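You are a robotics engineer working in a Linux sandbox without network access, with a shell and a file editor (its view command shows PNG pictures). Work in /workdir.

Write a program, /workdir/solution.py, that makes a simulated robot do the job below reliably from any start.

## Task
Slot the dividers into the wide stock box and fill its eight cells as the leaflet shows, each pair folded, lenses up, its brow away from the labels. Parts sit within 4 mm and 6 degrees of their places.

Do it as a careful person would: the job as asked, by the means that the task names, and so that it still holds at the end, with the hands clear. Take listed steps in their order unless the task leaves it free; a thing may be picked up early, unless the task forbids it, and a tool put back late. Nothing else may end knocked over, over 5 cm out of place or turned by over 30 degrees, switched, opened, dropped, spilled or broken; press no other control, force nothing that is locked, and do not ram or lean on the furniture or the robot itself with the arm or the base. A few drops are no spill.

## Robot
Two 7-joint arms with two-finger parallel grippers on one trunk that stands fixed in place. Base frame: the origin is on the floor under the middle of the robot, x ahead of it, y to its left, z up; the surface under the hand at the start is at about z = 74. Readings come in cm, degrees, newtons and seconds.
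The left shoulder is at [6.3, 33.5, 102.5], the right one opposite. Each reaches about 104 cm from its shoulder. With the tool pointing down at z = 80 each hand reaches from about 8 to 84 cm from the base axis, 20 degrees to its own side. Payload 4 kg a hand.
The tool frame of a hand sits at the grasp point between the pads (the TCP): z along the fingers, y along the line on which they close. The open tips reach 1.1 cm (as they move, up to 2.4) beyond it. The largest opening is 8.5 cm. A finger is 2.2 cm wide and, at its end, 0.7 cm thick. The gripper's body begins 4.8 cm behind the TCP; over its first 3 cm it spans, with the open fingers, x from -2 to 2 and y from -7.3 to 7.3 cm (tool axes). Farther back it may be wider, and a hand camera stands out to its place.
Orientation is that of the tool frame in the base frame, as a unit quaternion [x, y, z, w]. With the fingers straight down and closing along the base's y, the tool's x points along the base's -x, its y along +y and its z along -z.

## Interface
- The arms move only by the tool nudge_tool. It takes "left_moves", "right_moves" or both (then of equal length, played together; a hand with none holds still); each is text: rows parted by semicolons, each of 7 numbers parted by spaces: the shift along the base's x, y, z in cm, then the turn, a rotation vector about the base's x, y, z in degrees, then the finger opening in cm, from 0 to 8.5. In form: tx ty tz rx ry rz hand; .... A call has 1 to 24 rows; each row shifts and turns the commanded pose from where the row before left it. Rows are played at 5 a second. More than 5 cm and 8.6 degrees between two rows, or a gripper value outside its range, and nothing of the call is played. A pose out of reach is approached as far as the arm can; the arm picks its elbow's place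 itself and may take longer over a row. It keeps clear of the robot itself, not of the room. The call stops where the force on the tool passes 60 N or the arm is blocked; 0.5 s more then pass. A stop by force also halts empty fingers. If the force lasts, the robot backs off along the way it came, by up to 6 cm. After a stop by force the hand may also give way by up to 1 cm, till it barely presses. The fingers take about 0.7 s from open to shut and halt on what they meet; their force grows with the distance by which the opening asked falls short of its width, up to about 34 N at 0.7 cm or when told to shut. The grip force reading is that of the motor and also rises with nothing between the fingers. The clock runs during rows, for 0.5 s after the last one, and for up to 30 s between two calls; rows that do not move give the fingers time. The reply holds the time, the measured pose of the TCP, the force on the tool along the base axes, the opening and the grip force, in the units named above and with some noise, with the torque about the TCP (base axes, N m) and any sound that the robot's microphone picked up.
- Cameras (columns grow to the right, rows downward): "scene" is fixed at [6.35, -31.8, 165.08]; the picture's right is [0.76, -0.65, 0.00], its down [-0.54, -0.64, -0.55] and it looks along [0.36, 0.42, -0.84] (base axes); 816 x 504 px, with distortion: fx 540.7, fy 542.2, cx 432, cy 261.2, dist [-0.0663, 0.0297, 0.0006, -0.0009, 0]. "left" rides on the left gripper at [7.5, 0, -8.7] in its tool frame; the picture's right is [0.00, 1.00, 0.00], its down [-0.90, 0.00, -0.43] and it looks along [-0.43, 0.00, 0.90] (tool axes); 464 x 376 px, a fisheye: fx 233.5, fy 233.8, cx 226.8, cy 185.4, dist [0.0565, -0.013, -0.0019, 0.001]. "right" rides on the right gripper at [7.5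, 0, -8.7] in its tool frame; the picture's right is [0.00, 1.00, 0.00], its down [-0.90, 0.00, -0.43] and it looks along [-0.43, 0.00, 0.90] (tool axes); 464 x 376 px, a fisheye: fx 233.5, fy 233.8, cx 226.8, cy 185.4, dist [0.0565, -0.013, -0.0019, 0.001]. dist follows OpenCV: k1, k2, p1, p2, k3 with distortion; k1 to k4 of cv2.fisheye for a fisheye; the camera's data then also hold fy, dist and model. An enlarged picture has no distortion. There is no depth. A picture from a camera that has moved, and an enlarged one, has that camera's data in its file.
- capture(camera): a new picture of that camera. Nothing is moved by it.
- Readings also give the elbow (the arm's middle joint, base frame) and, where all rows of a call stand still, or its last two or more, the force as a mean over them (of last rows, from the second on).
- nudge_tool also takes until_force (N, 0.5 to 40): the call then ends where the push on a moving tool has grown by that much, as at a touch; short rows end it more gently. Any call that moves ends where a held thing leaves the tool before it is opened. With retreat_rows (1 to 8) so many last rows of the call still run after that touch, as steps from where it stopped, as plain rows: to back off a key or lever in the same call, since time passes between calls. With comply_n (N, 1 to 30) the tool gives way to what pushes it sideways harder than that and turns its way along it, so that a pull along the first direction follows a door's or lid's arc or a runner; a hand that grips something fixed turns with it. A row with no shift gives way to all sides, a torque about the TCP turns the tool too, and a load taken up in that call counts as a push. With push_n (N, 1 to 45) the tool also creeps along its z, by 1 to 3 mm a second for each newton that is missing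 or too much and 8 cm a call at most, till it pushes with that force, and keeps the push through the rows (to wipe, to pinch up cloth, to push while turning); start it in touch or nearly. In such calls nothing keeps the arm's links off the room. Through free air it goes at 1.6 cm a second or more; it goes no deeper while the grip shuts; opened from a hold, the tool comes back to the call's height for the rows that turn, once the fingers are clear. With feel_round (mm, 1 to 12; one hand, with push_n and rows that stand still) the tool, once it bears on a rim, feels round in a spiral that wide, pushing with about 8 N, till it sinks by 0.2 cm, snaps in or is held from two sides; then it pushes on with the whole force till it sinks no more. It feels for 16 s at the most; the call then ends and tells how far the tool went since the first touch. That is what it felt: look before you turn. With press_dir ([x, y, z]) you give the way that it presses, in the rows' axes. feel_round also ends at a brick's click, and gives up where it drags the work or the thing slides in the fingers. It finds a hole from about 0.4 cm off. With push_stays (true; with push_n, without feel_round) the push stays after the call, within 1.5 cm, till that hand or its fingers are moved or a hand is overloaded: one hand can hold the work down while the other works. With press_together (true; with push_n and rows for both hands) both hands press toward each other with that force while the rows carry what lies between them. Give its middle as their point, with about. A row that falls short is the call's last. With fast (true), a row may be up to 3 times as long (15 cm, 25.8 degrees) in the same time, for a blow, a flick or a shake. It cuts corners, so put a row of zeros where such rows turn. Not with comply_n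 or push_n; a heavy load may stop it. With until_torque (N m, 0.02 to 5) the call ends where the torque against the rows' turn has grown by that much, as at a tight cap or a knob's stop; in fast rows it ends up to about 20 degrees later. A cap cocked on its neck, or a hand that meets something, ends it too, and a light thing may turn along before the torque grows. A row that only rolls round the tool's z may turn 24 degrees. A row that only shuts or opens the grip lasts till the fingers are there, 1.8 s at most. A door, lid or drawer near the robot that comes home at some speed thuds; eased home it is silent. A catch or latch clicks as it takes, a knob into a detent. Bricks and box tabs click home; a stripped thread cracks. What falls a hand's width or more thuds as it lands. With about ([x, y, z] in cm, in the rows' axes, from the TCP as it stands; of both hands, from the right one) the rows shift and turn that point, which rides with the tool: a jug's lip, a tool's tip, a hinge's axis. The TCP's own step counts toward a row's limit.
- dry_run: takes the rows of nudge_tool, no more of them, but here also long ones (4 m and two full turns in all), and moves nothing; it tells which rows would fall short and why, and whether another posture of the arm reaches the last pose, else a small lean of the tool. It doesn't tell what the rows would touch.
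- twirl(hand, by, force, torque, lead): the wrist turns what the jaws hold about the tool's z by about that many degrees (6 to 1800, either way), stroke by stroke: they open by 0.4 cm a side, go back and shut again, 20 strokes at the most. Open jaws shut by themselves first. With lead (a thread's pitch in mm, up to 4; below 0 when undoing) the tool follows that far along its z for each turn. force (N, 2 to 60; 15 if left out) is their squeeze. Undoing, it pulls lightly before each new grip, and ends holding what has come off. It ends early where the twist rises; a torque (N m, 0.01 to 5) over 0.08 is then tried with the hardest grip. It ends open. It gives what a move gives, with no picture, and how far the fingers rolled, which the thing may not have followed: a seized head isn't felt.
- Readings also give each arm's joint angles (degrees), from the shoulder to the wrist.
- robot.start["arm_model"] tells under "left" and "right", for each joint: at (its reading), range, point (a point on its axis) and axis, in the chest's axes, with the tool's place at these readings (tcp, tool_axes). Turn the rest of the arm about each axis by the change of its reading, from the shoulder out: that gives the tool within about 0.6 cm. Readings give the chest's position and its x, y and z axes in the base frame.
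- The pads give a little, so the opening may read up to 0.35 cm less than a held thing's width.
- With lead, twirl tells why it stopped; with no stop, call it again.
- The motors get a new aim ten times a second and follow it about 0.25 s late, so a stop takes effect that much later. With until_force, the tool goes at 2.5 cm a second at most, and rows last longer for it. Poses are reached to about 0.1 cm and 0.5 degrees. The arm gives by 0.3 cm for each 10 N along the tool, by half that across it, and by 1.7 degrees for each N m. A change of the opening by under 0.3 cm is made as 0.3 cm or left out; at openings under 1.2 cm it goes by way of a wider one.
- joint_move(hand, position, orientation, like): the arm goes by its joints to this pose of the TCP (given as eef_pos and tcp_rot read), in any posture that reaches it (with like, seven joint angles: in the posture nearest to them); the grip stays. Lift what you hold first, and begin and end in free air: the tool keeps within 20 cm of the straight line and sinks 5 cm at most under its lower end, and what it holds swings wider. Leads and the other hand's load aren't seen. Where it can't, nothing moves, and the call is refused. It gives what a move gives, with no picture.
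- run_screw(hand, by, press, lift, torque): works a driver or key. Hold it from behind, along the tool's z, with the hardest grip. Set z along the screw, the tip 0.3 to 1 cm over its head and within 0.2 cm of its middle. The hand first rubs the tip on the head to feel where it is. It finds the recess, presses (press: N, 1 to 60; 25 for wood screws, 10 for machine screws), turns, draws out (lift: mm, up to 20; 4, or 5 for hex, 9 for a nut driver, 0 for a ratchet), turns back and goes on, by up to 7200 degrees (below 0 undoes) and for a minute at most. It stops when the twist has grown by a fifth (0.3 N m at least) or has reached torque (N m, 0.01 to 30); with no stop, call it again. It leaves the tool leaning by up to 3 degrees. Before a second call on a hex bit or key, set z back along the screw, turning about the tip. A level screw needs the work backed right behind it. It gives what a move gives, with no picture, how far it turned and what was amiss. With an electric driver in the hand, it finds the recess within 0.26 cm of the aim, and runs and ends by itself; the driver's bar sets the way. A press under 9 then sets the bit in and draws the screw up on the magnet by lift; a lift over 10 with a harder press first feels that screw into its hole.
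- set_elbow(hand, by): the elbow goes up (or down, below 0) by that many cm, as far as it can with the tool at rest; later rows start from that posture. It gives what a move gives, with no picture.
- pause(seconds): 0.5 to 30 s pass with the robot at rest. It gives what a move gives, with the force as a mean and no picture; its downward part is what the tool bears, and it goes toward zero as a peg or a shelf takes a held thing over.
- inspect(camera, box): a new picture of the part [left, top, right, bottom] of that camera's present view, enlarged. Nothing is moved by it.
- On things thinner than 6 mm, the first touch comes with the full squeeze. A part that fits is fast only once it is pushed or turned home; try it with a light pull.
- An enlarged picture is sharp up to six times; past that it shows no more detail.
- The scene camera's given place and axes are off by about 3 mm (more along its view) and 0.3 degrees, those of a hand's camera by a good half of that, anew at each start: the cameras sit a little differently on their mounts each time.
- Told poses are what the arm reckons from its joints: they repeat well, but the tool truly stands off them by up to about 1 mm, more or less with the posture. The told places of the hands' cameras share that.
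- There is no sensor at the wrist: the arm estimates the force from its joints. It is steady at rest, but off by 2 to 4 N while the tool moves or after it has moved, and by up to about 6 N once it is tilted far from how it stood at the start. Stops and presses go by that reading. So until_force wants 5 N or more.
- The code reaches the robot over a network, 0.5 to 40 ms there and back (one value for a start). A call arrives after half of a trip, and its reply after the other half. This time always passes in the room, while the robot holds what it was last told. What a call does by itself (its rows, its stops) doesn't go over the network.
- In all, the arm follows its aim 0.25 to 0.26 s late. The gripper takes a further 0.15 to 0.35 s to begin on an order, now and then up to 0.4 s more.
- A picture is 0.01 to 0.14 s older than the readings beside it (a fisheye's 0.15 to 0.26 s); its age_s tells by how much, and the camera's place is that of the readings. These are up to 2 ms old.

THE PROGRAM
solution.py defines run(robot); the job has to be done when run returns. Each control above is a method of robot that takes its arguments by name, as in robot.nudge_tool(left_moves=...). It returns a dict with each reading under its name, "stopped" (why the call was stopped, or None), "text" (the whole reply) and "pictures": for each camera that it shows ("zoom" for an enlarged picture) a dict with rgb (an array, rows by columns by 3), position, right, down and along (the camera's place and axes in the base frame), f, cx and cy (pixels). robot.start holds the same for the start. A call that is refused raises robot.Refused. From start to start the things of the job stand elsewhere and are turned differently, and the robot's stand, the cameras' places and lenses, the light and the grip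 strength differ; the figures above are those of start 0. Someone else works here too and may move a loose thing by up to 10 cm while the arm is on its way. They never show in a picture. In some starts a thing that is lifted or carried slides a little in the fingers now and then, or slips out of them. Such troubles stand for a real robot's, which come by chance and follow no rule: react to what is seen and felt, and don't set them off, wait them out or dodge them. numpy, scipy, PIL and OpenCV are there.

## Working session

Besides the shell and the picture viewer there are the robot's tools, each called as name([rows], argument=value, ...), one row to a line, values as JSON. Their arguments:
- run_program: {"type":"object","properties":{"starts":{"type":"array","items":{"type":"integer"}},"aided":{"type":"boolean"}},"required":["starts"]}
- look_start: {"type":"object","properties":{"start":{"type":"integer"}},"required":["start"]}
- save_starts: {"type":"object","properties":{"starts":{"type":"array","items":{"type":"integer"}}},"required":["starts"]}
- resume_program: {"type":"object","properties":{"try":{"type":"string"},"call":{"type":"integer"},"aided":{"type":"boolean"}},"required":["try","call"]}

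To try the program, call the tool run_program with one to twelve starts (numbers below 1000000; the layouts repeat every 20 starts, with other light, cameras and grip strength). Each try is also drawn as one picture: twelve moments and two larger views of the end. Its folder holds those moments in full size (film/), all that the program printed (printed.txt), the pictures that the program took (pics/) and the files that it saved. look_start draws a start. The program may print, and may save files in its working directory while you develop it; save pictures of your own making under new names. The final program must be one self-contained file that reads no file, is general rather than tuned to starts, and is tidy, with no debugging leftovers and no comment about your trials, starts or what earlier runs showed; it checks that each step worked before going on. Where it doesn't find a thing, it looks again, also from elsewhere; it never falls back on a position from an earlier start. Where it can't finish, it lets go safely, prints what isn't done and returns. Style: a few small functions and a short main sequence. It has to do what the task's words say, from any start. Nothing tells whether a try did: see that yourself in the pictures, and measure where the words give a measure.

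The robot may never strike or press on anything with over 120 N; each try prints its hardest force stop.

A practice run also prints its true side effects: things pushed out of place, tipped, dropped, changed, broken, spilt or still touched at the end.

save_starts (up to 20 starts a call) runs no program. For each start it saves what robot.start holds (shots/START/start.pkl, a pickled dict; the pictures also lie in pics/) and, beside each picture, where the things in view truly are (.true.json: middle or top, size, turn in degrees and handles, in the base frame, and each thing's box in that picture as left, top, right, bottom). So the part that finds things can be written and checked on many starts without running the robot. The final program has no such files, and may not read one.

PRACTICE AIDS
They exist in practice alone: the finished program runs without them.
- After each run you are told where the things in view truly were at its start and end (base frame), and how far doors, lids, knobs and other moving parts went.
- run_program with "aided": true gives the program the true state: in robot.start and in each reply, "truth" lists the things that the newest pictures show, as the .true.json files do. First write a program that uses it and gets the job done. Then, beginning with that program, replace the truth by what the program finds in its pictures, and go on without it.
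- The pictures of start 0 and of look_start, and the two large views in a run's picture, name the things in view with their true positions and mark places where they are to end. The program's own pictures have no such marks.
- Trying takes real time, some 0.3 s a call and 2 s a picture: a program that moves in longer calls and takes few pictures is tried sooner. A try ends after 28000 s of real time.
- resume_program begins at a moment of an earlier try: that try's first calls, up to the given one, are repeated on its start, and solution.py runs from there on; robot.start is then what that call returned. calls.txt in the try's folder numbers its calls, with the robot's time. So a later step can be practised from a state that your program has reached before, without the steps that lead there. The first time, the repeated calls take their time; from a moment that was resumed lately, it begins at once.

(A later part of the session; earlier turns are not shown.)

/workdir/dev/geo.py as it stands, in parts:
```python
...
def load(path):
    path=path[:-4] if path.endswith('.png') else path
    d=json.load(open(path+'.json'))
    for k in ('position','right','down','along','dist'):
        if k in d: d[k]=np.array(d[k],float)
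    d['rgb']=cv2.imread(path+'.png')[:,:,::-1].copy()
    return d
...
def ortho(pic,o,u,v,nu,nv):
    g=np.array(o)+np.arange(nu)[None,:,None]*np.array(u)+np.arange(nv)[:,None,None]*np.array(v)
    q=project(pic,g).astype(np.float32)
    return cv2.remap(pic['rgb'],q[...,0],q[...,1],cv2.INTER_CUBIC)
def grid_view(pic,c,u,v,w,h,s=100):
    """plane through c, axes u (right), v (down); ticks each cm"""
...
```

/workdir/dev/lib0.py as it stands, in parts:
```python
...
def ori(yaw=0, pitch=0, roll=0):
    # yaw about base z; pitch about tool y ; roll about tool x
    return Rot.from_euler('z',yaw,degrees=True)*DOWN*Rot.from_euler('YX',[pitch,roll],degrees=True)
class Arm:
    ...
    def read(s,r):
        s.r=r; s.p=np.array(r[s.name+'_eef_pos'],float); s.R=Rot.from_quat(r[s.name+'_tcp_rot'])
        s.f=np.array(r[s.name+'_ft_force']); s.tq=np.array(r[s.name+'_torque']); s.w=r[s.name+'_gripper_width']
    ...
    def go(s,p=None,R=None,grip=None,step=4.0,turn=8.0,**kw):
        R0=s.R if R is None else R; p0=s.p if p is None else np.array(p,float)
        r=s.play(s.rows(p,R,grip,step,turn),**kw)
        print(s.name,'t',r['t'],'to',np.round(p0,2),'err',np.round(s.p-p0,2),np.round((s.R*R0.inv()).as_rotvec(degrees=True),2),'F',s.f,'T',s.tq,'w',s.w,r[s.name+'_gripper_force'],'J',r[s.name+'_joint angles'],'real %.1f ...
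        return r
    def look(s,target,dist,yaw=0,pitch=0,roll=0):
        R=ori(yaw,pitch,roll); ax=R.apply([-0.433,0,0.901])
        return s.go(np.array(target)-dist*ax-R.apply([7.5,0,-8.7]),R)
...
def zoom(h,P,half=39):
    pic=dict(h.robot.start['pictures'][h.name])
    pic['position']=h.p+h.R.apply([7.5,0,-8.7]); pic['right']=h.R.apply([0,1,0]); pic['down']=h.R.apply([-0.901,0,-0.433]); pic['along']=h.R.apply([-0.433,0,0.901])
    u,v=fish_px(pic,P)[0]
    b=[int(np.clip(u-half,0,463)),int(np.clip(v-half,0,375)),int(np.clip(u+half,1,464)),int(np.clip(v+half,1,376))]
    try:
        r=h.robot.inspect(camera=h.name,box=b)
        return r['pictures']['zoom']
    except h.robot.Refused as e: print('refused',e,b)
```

View /tmp/a.png

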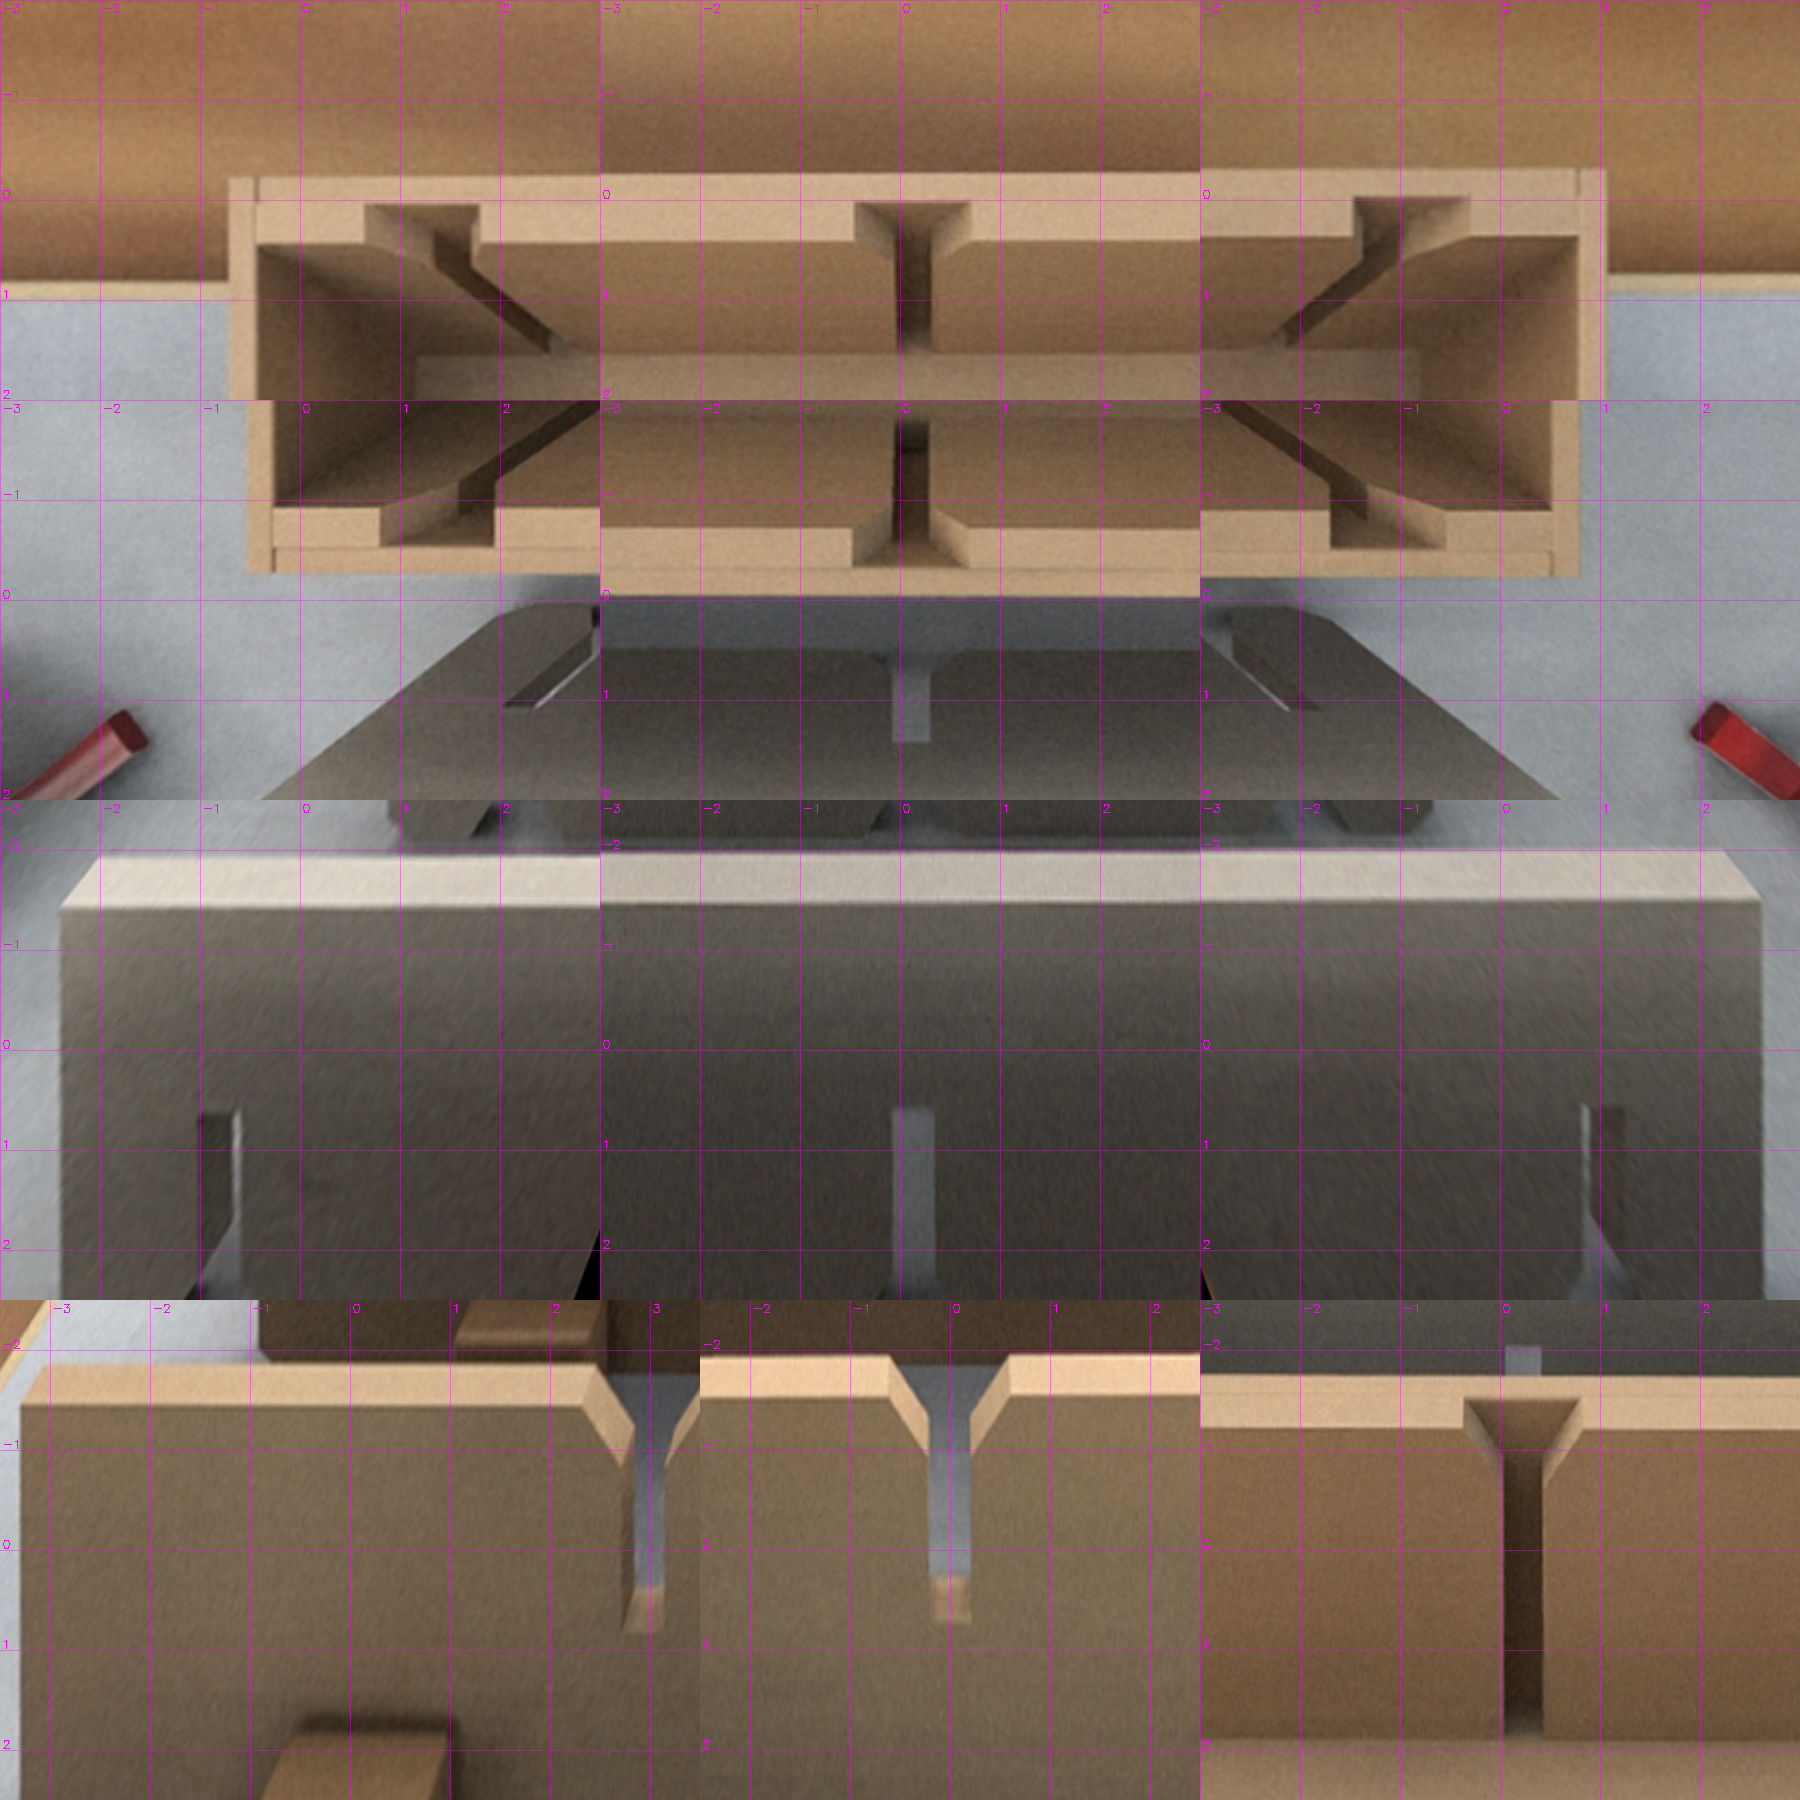

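```bash
cd /workdir; cat >> dev/geo.py <<'E'
import pickle
def shot(s): return pickle.load(open(f'/workdir/shots/{s}/start.pkl','rb'))
def truth(s):
    th={}
    for c in ['scene','left','right']:
        for t in json.load(open(f'/workdir/shots/{s}/pics/000_{c}.true.json'))['things']:
            th[(t['name'],tuple(t['centre']))]=t
    return list(th.values())
def kit_truth(s):
    w=sorted([t for t in truth(s) if t['name']=='white divider'],key=lambda t:t['centre'][0])
    a=np.radians(w[0]['yaw']+90); c=np.mean([t['centre'] for t in w],0)[:2]-17.7*np.array([np.cos(a),np.sin(a)])
    return c[0],c[1],a
E
cat > /tmp/t.py <<'E'
import sys; sys.path.insert(0,'dev')
from geo import *
ims=[]
for s in range(20):
    d=shot(s); x,y,a=kit_truth(s); print(s,round(x,1),round(y,1),round(np.degrees(a)), d['left_joint angles'],d['right_joint angles'])
    U=np.array([np.sin(a),-np.cos(a),0]);V=-np.array([np.cos(a),np.sin(a),0])
    sc=3.0
    im=ortho(d['pictures']['scene'],np.array([x,y,74.0])-75*U-80*V,U/sc,V/sc,int(150*sc),int(110*sc))[:,:,::-1].copy()
    cv2.putText(im,str(s),(10,30),0,1,(0,0,255),2)
    for k in range(-70,71,10): cv2.line(im,(int((k+75)*sc),0),(int((k+75)*sc),6),(0,0,255),1)
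    ims.append(im)
cv2.imwrite('/tmp/a.png',np.vstack([np.hstack(ims[i:i+4]) for i in range(0,20,4)]))
E
python3 /tmp/t.py
```

```text
0 45.5 13.7 0 [31.7, 31.4, 66.7, 87.0, -29.0, 80.7, -143.4] [9.3, 35.8, -32.4, 69.5, 18.7, 79.7, 140.0]
1 50.5 -1.3 0 [1.4, 23.4, -41.9, 80.7, 15.3, 81.8, 136.9] [-35.7, 35.2, -78.0, 85.8, 34.4, 86.5, 137.9]
2 35.5 3.7 0 [-19.8, 26.8, -48.7, 87.4, 20.5, 75.1, 148.8] [-1.8, 19.1, -39.8, 81.8, 12.1, 83.5, 142.2]
3 35.5 -1.3 0 [-19.1, 21.7, -61.7, 84.3, 19.1, 85.3, 137.6] [-33.2, 20.8, -73.2, 87.9, 19.9, 86.1, 139.7]
4 44.5 -2.3 12 [-11.5, 24.5, -35.2, 89.2, 14.6, 71.0, 153.9] [-20.7, 34.4, -53.3, 80.2, 27.5, 78.9, 147.0]
5 50.5 -6.3 0 [17.4, 21.5, -21.7, 71.8, 7.7, 87.9, 141.9] [-37.9, 38.1, -81.3, 89.9, 37.9, 84.8, 134.9]
6 45.5 3.7 0 [-8.2, 20.9, -28.8, 84.9, 10.1, 76.8, 158.7] [6.3, 19.9, -31.6, 80.0, 10.3, 83.1, 142.4]
7 45.5 8.7 0 [135.0, -46.9, 76.0, 88.3, 46.3, 101.4, 126.6] [4.2, 34.2, -35.6, 73.0, 19.4, 78.8, 141.3]
8 45.5 8.7 0 [134.6, -45.0, 79.8, 89.2, 44.5, 97.7, 128.5] [7.5, 22.2, -33.0, 81.0, 12.0, 80.4, 139.5]
9 50.5 -1.3 0 [-9.2, 27.5, -39.8, 82.6, 17.8, 76.1, 148.3] [-38.5, 33.2, -74.6, 91.2, 32.4, 80.5, 140.7]
10 45.5 -1.3 0 [-3.5, 20.5, -42.5, 84.7, 13.9, 80.2, 140.3] [-27.8, 37.7, -55.7, 80.1, 31.0, 78.3, 151.6]
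11 55.5 13.7 0 [45.8, 25.4, 69.3, 89.9, -24.0, 81.4, -154.7] [6.1, 22.5, -34.9, 81.6, 12.9, 79.9, 138.8]
12 40.5 3.7 0 [-25.4, 32.6, -45.1, 81.6, 23.2, 75.3, 159.1] [-8.3, 30.7, -45.4, 77.5, 21.6, 80.6, 143.5]
13 45.5 -1.3 0 [10.4, 19.9, -27.5, 76.9, 9.1, 85.3, 142.8] [-16.7, 29.1, -52.2, 80.1, 22.7, 81.7, 144.8]
14 35.5 3.7 0 [-0.5, 13.4, -30.0, 83.5, 6.7, 84.9, 150.6] [-24.6, 32.0, -59.7, 88.9, 28.3, 75.3, 141.5]
15 49.5 -7.3 12 [-5.3, 30.7, -39.9, 80.3, 19.7, 76.1, 144.5] [-32.2, 33.0, -69.7, 88.6, 31.5, 80.1, 140.1]
16 55.5 3.7 0 [-9.2, 30.7, -47.7, 75.2, 22.4, 83.5, 143.1] [-24.9, 33.2, -63.9, 85.3, 29.9, 80.1, 139.5]
17 45.5 -1.3 0 [-12.9, 31.7, -50.7, 80.5, 24.5, 79.1, 141.8] [-8.0, 17.8, -44.6, 82.9, 12.4, 84.2, 143.5]
18 40.5 8.7 0 [20.7, 22.2, 37.8, 84.5, -13.8, 77.9, -162.2] [-4.4, 32.1, -41.3, 79.1, 21.0, 76.6, 142.7]
19 50.5 8.7 0 [-30.6, 26.5, -61.0, 85.8, 23.3, 81.3, 148.7] [-1.6, 31.7, -40.1, 73.3, 19.9, 81.9, 143.1]
```

View /tmp/a.png

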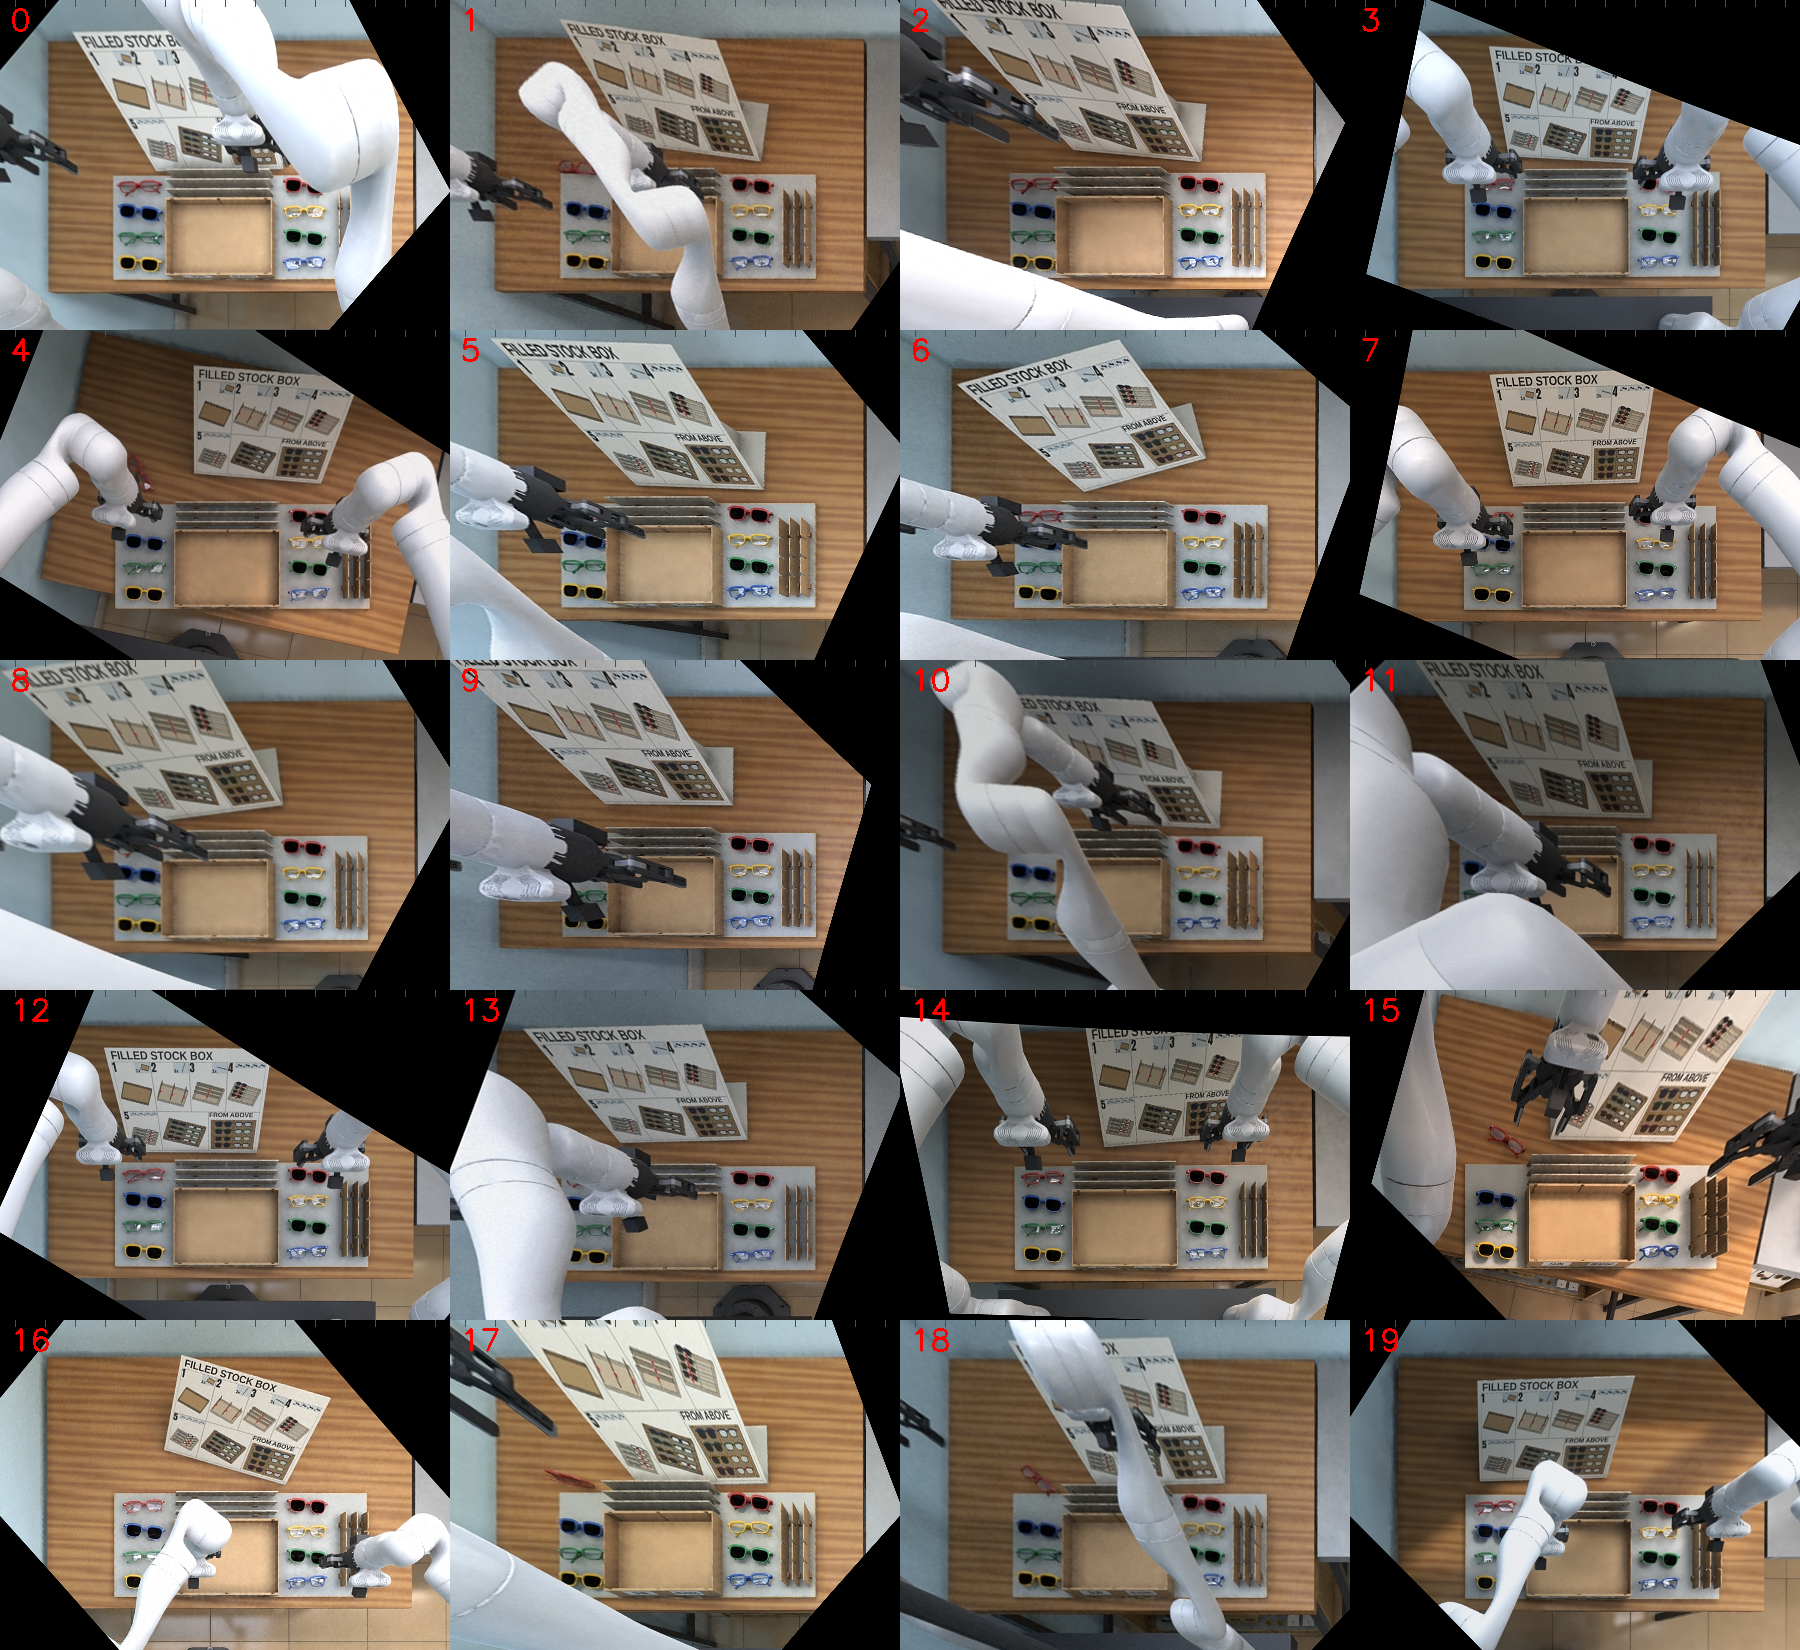

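```bash
cd /workdir; cat > /tmp/t.py <<'E'
import sys; sys.path.insert(0,'dev')
from geo import *
B=lambda n:load(f'runs/005_start3/pics/{n:03d}_zoom')
p=B(30); im=p['rgb'][:,:,::-1]
src=np.float32([(504-464,519-464),(857-464,538-464),(863-464,795-464),(474-464,778-464)])
s=40
dst=np.float32([(-16.87,-12.35),(16.87,-12.35),(16.87,12.35),(-16.87,12.35)])
H=cv2.getPerspectiveTransform(src,(dst+[18,13])*s*np.float32(1) if False else np.float32((dst+[18,13])*s))
o=cv2.warpPerspective(im,H,(36*s,26*s),flags=cv2.INTER_CUBIC)
for cx in (-8.85,-2.95,2.95,8.85):
    for cy in (-7.45,7.45):
        for hw,hh,col in ((6.85,2.2 if cy>0 else 1.75,(255,0,255)),(7.3,2.8,(0,255,0))):
            cv2.rectangle(o,(int((cy-hw+18)*s),int((cx-hh+13)*s)),(int((cy+hw+18)*s),int((cx+hh+13)*s)),col,1)
a=np.radians(-6); g1=grid_view(B(12),[35.7-0.25,-28.1+.15,77.2],[-np.sin(a),np.cos(a),0],[np.cos(a),np.sin(a),0],15,6,48)
a=np.radians(2); g2=grid_view(B(15),[44.1-0.25,-28.1+.15,77.2],[-np.sin(a),np.cos(a),0],[np.cos(a),np.sin(a),0],15,6,48)
cv2.imwrite('/tmp/a.png',np.vstack([o,np.hstack([g1,g2])]))
E
python3 /tmp/t.py
```

```text
(no output)
```

View /tmp/a.png

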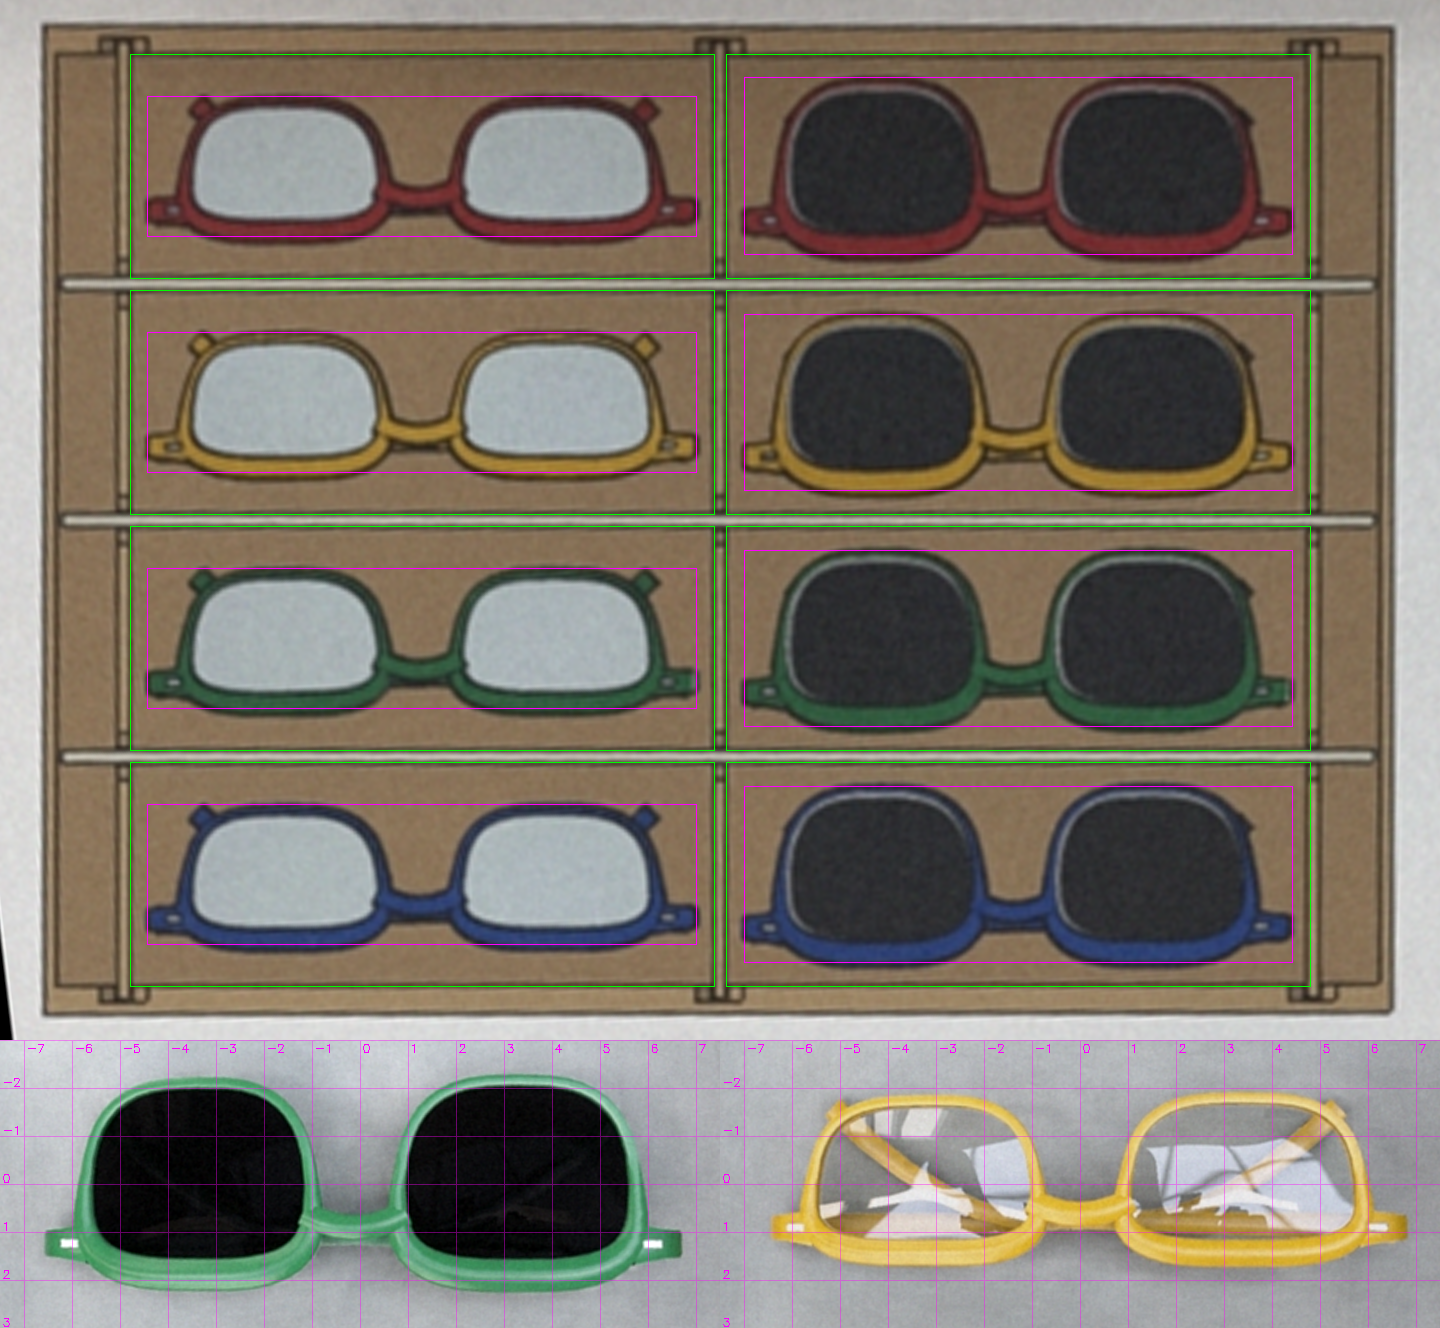

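```bash
cd /workdir; cat >> dev/lib0.py <<'E'
def jm(h,p,yaw,pitch=0):
    sg=1 if h.name=='right' else -1
    az=np.degrees(np.arctan2(p[1]+33.5*sg,p[0]-6.3))
    j7=(yaw-az)%360-180
    r=h.robot.joint_move(hand=h.name,position=list(map(float,p)),orientation=list(map(float,ori(yaw,pitch).as_quat())),like=[float(sg*az),30,0,90,0,60,float(sg*j7)])
    h.read(r); print('JM',r['t'],h.p,r[h.name+'_joint angles'],r[h.name+'_elbow'],r['stopped'])
def tr(h,name,P=None):
    r=h.robot.capture(camera=h.name)
    for t in r.get('truth',[]):
        if name in t['name']: print('   T',t['name'],t['centre'],t.get('yaw'),t.get('tilt'),t.get('foot_top_z'))
E
cat > dev/e1.py <<'E'
def run(robot):
    L=Arm(robot,'left'); R=Arm(robot,'right')
    bx,by=35.45,-1.3
    jm(L,[38,33,100],180); jm(R,[38,-39.7,95],180)
    L.look([bx,by+8,80],32,270,-20)
    for k,(yy,gy) in enumerate([(-39.7,0),(-43.2,14.9),(-46.7,-14.9)]):
        R.go([38,yy,84],ori(180),1.5); print(R.r['right_elbow'])
        R.go([38,yy,79.3],step=2)
        R.go([38,yy,79.3],grip=0); 
        R.go([38,yy,85.5],ori(180),step=2); 
        if k==0: robot.capture(camera='right')
        if k==1: L.go([38,36,98])
        R.go([bx,by+gy,85.5],ori(180)); print(R.r['right_elbow'])
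        tr(L,'brown')
        R.go([bx,by+gy,83.2],ori(180),step=2)
        r=R.go([bx,by+gy,79.0],ori(180),step=0.5,until_force=8); print(r['text'][:200])
        R.go(grip=1.4)
        R.go(R.p+[0,0,6]); tr(R,'brown')
    for k,(xx,gx) in enumerate([(50.1,-5.9),(53.2,0),(56.3,5.9)]):
        R.go([xx,by-2,86],ori(270),1.5)
        R.go([xx,by-2,79.3],ori(270),step=2)
        R.go(grip=0); 
        R.go([xx,by-2,86],ori(270),step=2); 
        if k==0: robot.capture(camera='right')
        R.go([bx+gx,by-2,86],ori(270))
        R.go([bx+gx,by-2,84.3],ori(270),step=2)
        r=R.go([bx+gx,by-2,79.0],ori(270),step=0.5,until_force=8); print(r['text'][:200])
        R.go(grip=1.4)
        R.go(R.p+[0,0,6]); tr(R,'white')
    for name,xx,yaw,cx,cy,w in [('red sun',52.3,-4,-8.85,7.45,4.4),('green sun',35.7,-6,2.95,7.45,4.4),('yellow read',44.1,2,-2.95,-7.45,3.8),('blue read',27.5,5,8.85,-7.45,3.8)]:
        R.go([xx+.2,-28.1,86],ori(270+yaw),w)
        R.go([xx+.2,-28.1,78.4],ori(270+yaw),step=2); zoom(R,[xx,-28.1,77],100)
        R.go(grip=0); R.go(); zoom(R,[xx,-28.1,77],100)
        R.go([xx+.2,-28.1,85],ori(270+yaw),step=2); tr(R,name)
        R.go([bx+cx+.2,by+cy,85],ori(270)); tr(R,name)
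        r=R.go([bx+cx+.2,by+cy,78.8],ori(270),step=1,until_force=8); tr(R,name)
        R.go(grip=R.w+0.7);R.go()
        R.go(R.p+[0,0,7],step=2); tr(R,name)
    R.look([bx,by,77],30,180,20); zoom(R,[bx,by,77],140)
E
cat dev/lib0.py dev/e1.py > solution.py
```

```text
(no output)
```

run_program(starts=[3], aided=true)

```text
start 3: the program ran to its end; ended at 177 s after 135 calls; force stops 1, the hardest at 68 N; side effects: none; picture: runs/006_start3/film.png
truly, at the start (base frame, cm): brown divider middle [38.0, -39.7, 77.0], turned 0.0 degrees; white divider middle [50.1, -1.3, 77.0], turned -90.0 degrees; brown divider middle [38.0, -43.2, 77.0], turned 0.0 degrees; white divider middle [53.2, -1.3, 77.0], turned -90.0 degrees; brown divider middle [38.0, -46.7, 77.0], turned 0.0 degrees; white divider middle [56.3, -1.3, 77.0], turned -90.0 degrees; red sunglasses middle [52.3, -28.1, 76.2], turned -94.0 degrees; yellow sunglasses middle [27.4, 25.5, 76.2], turned -94.0 degrees; green sunglasses middle [35.7, -28.1, 76.2], turned -96.0 degrees; blue sunglasses middle [44.0, 25.5, 76.2], turned -96.0 degrees; red reading glasses middle [52.4, 25.5, 76.2], turned -85.0 degrees; yellow reading glasses middle [44.1, -28.1, 76.2], turned -88.0 degrees; green reading glasses middle [35.8, 25.5, 76.2], turned -88.0 degrees; blue reading glasses middle [27.5, -28.1, 76.2], turned -85.0 degrees; right temple arm middle [44.6, -27.5, 75.7], turned to 87.6 degrees (shut 88.0, open 0.0); right temple arm middle [36.3, 26.1, 75.7], turned to 87.6 degrees (shut 88.0, open 0.0)
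truly, at the end (base frame, cm): brown divider middle [43.6, -2.3, 77.4], turned -24.0 degrees; white divider middle [38.2, 0.1, 77.4], turned -114.0 degrees; brown divider middle [49.6, 11.3, 77.4], turned -24.0 degrees; white divider middle [43.6, -2.3, 77.4], turned -114.0 degrees; brown divider middle [37.6, -16.0, 77.4], turned -24.0 degrees; white divider middle [49.0, -4.7, 77.4], turned -114.0 degrees; red sunglasses middle [38.3, 10.7, 79.5], turned -87.0 degrees; yellow sunglasses middle [31.0, 27.7, 76.2], turned -90.0 degrees; green sunglasses middle [51.7, -45.1, 77.7], turned -121.0 degrees; blue sunglasses middle [47.6, 28.6, 76.2], turned -93.0 degrees; red reading glasses middle [55.8, 29.1, 76.2], turned -81.0 degrees; yellow reading glasses middle [58.4, -37.3, 77.0], turned -121.0 degrees; green reading glasses middle [39.3, 28.1, 76.2], turned -84.0 degrees; blue reading glasses middle [37.2, -35.4, 76.6], turned 155.0 degrees; left temple arm middle [37.4, 10.6, 78.4], turned to 85.0 degrees (shut 85.0, open 0.0); right temple arm middle [37.9, 11.5, 78.9], turned to 87.7 degrees (shut 88.0, open 0.0)
truly, parts that move: right temple arm turns from 88 (shut) to 0 (open) degrees: 87.6 at the start, 87.6 to 87.6 on the way, 87.6 at the end; right temple arm turns from 88 (shut) to 0 (open) degrees: 87.6 at the start, 87.6 to 87.6 on the way, 87.6 at the end; right temple arm turns from 88 (shut) to 0 (open) degrees: 87.6 at the start, 87.6 to 87.7 on the way, 87.7 at the end; left temple arm turns from 85 (shut) to 0 (open) degrees: 85 at the start, 84.8 to 85 on the way, 85 at the end; left temple arm turns from 85 (shut) to 0 (open) degrees: 85 at the start, 85 to 85 on the way, 85 at the end; left temple arm turns from 85 (shut) to 0 (open)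 degrees: 85 at the start, 85 to 85 on the way, 85 at the end
5 -0.02] [0. 0. 0.] F [ 0.5 -0.5  1.4] T [-0.02  0.24  0.18] w 0.79 0.2 J [9.6, 26.5, -43.3, 115.4, 24.3, 47.1, 23.0] real 1.5
   T yellow reading glasses [58.4, -37.3, 77.0] -121.0 81 [74.5, 79.4]
right t 156.7 to [ 27.7 -28.1  86. ] err [-0.08  0.04 -0.08] [0.32 0.01 0.11] F [-0.1 -0.4  1.1] T [0.22 0.19 0.15] w 3.79 0.2 J [-29.9, 14.3, -48.9, 140.0, 20.0, 32.0, 59.9] real 1.1
right t 160.4 to [ 27.7 -28.1  78.4] err [0.13 0.02 0.07] [-0.25  0.07 -0.06] F [ 0.3 -1.   1.4] T [0.1  0.25 0.09] w 3.79 0.0 J [-35.8, 64.2, -85.4, 144.9, 77.8, 66.9, -10.5] real 3.6
right t 162.5 to [ 27.83 -28.08  78.47] err [-0.05  0.01 -0.1 ] [-0.08 -0.08  0.  ] F [ 0.4 -1.2  1. ] T [0.06 0.27 0.02] w 0.0 32.9 J [-35.6, 64.6, -85.4, 145.2, 78.3, 67.1, -11.2] real 2.0
right t 163.2 to [ 27.78 -28.07  78.37] err [0.   0.01 0.01] [0. 0. 0.] F [ 0.5 -1.   1.2] T [0.05 0.29 0.05] w 0.0 33.0 J [-35.6, 64.6, -85.5, 145.2, 78.2, 67.1, -11.1] real 0.8
right t 165.3 to [ 27.7 -28.1  85. ] err [ 0.   -0.08  0.07] [-0.32 -0.01 -0.06] F [0.2 0.6 0.6] T [-0.05  0.17  0.14] w 0.0 33.1 J [-42.9, 56.9, -99.3, 140.3, 61.2, 70.8, 0.0] real 2.1
   T blue reading glasses [37.2, -35.4, 76.6] 155.0 39 [74.7, 78.5]
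right t 167.2 to [44.5  -8.75 85.  ] err [-0.02  0.13 -0.1 ] [-0.08  0.08  0.  ] F [ 0.5 -1.   1.4] T [0.2  0.09 0.12] w 0.0 33.2 J [-8.2, 63.6, -81.3, 99.2, 64.7, 78.3, 3.7] real 1.7
   T blue reading glasses [37.2, -35.4, 76.6] 155.0 39 [74.7, 78.5]
right t 170.2 to [44.5  -8.75 78.8 ] err [ 0.03 -0.03  0.09] [ 0.32 -0.    0.  ] F [-0.8 -0.6  2.4] T [ 0.18 -0.07  0.2 ] w 0.0 32.7 J [-7.6, 68.4, -76.2, 102.5, 70.9, 72.5, 0.7] real 2.3
   T blue reading glasses [37.2, -35.4, 76.6] 155.0 39 [74.7, 78.5]
right t 171.7 to [44.53 -8.78 78.89] err [ 0.02 -0.01 -0.02] [0. 0. 0.] F [-0.7 -0.6  2.3] T [ 0.17 -0.06  0.2 ] w 0.79 0.1 J [-7.6, 68.4, -76.2, 102.5, 71.0, 72.5, 0.6] real 1.0
right t 172.4 to [44.55 -8.79 78.87] err [-0.01  0.    0.  ] [0. 0. 0.] F [-0.8 -0.6  2.3] T [ 0.17 -0.08  0.23] w 0.79 0.0 J [-7.6, 68.4, -76.2, 102.5, 71.0, 72.5, 0.6] real 0.5
right t 173.7 to [44.54 -8.79 85.87] err [-0.01 -0.01  0.03] [ 0.16 -0.16 -0.  ] F [-0.4 -0.4 -0.4] T [0.1  0.16 0.09] w 0.79 0.0 J [-9.1, 62.9, -82.5, 99.3, 64.1, 78.6, 4.1] real 0.9
   T blue reading glasses [37.2, -35.4, 76.6] 155.0 39 [74.7, 78.5]
right t 176.6 to [34.34 -1.3  96.1 ] err [-0.08 -0.01 -0.03] [ 0.06 -0.04 -0.34] F [ 0.7 -0.2  0.1] T [-0.02  0.25 -0.05] w 0.79 0.1 J [12.7, 30.4, -69.1, 109.1, 53.9, 66.5, -104.4] real 2.0
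```

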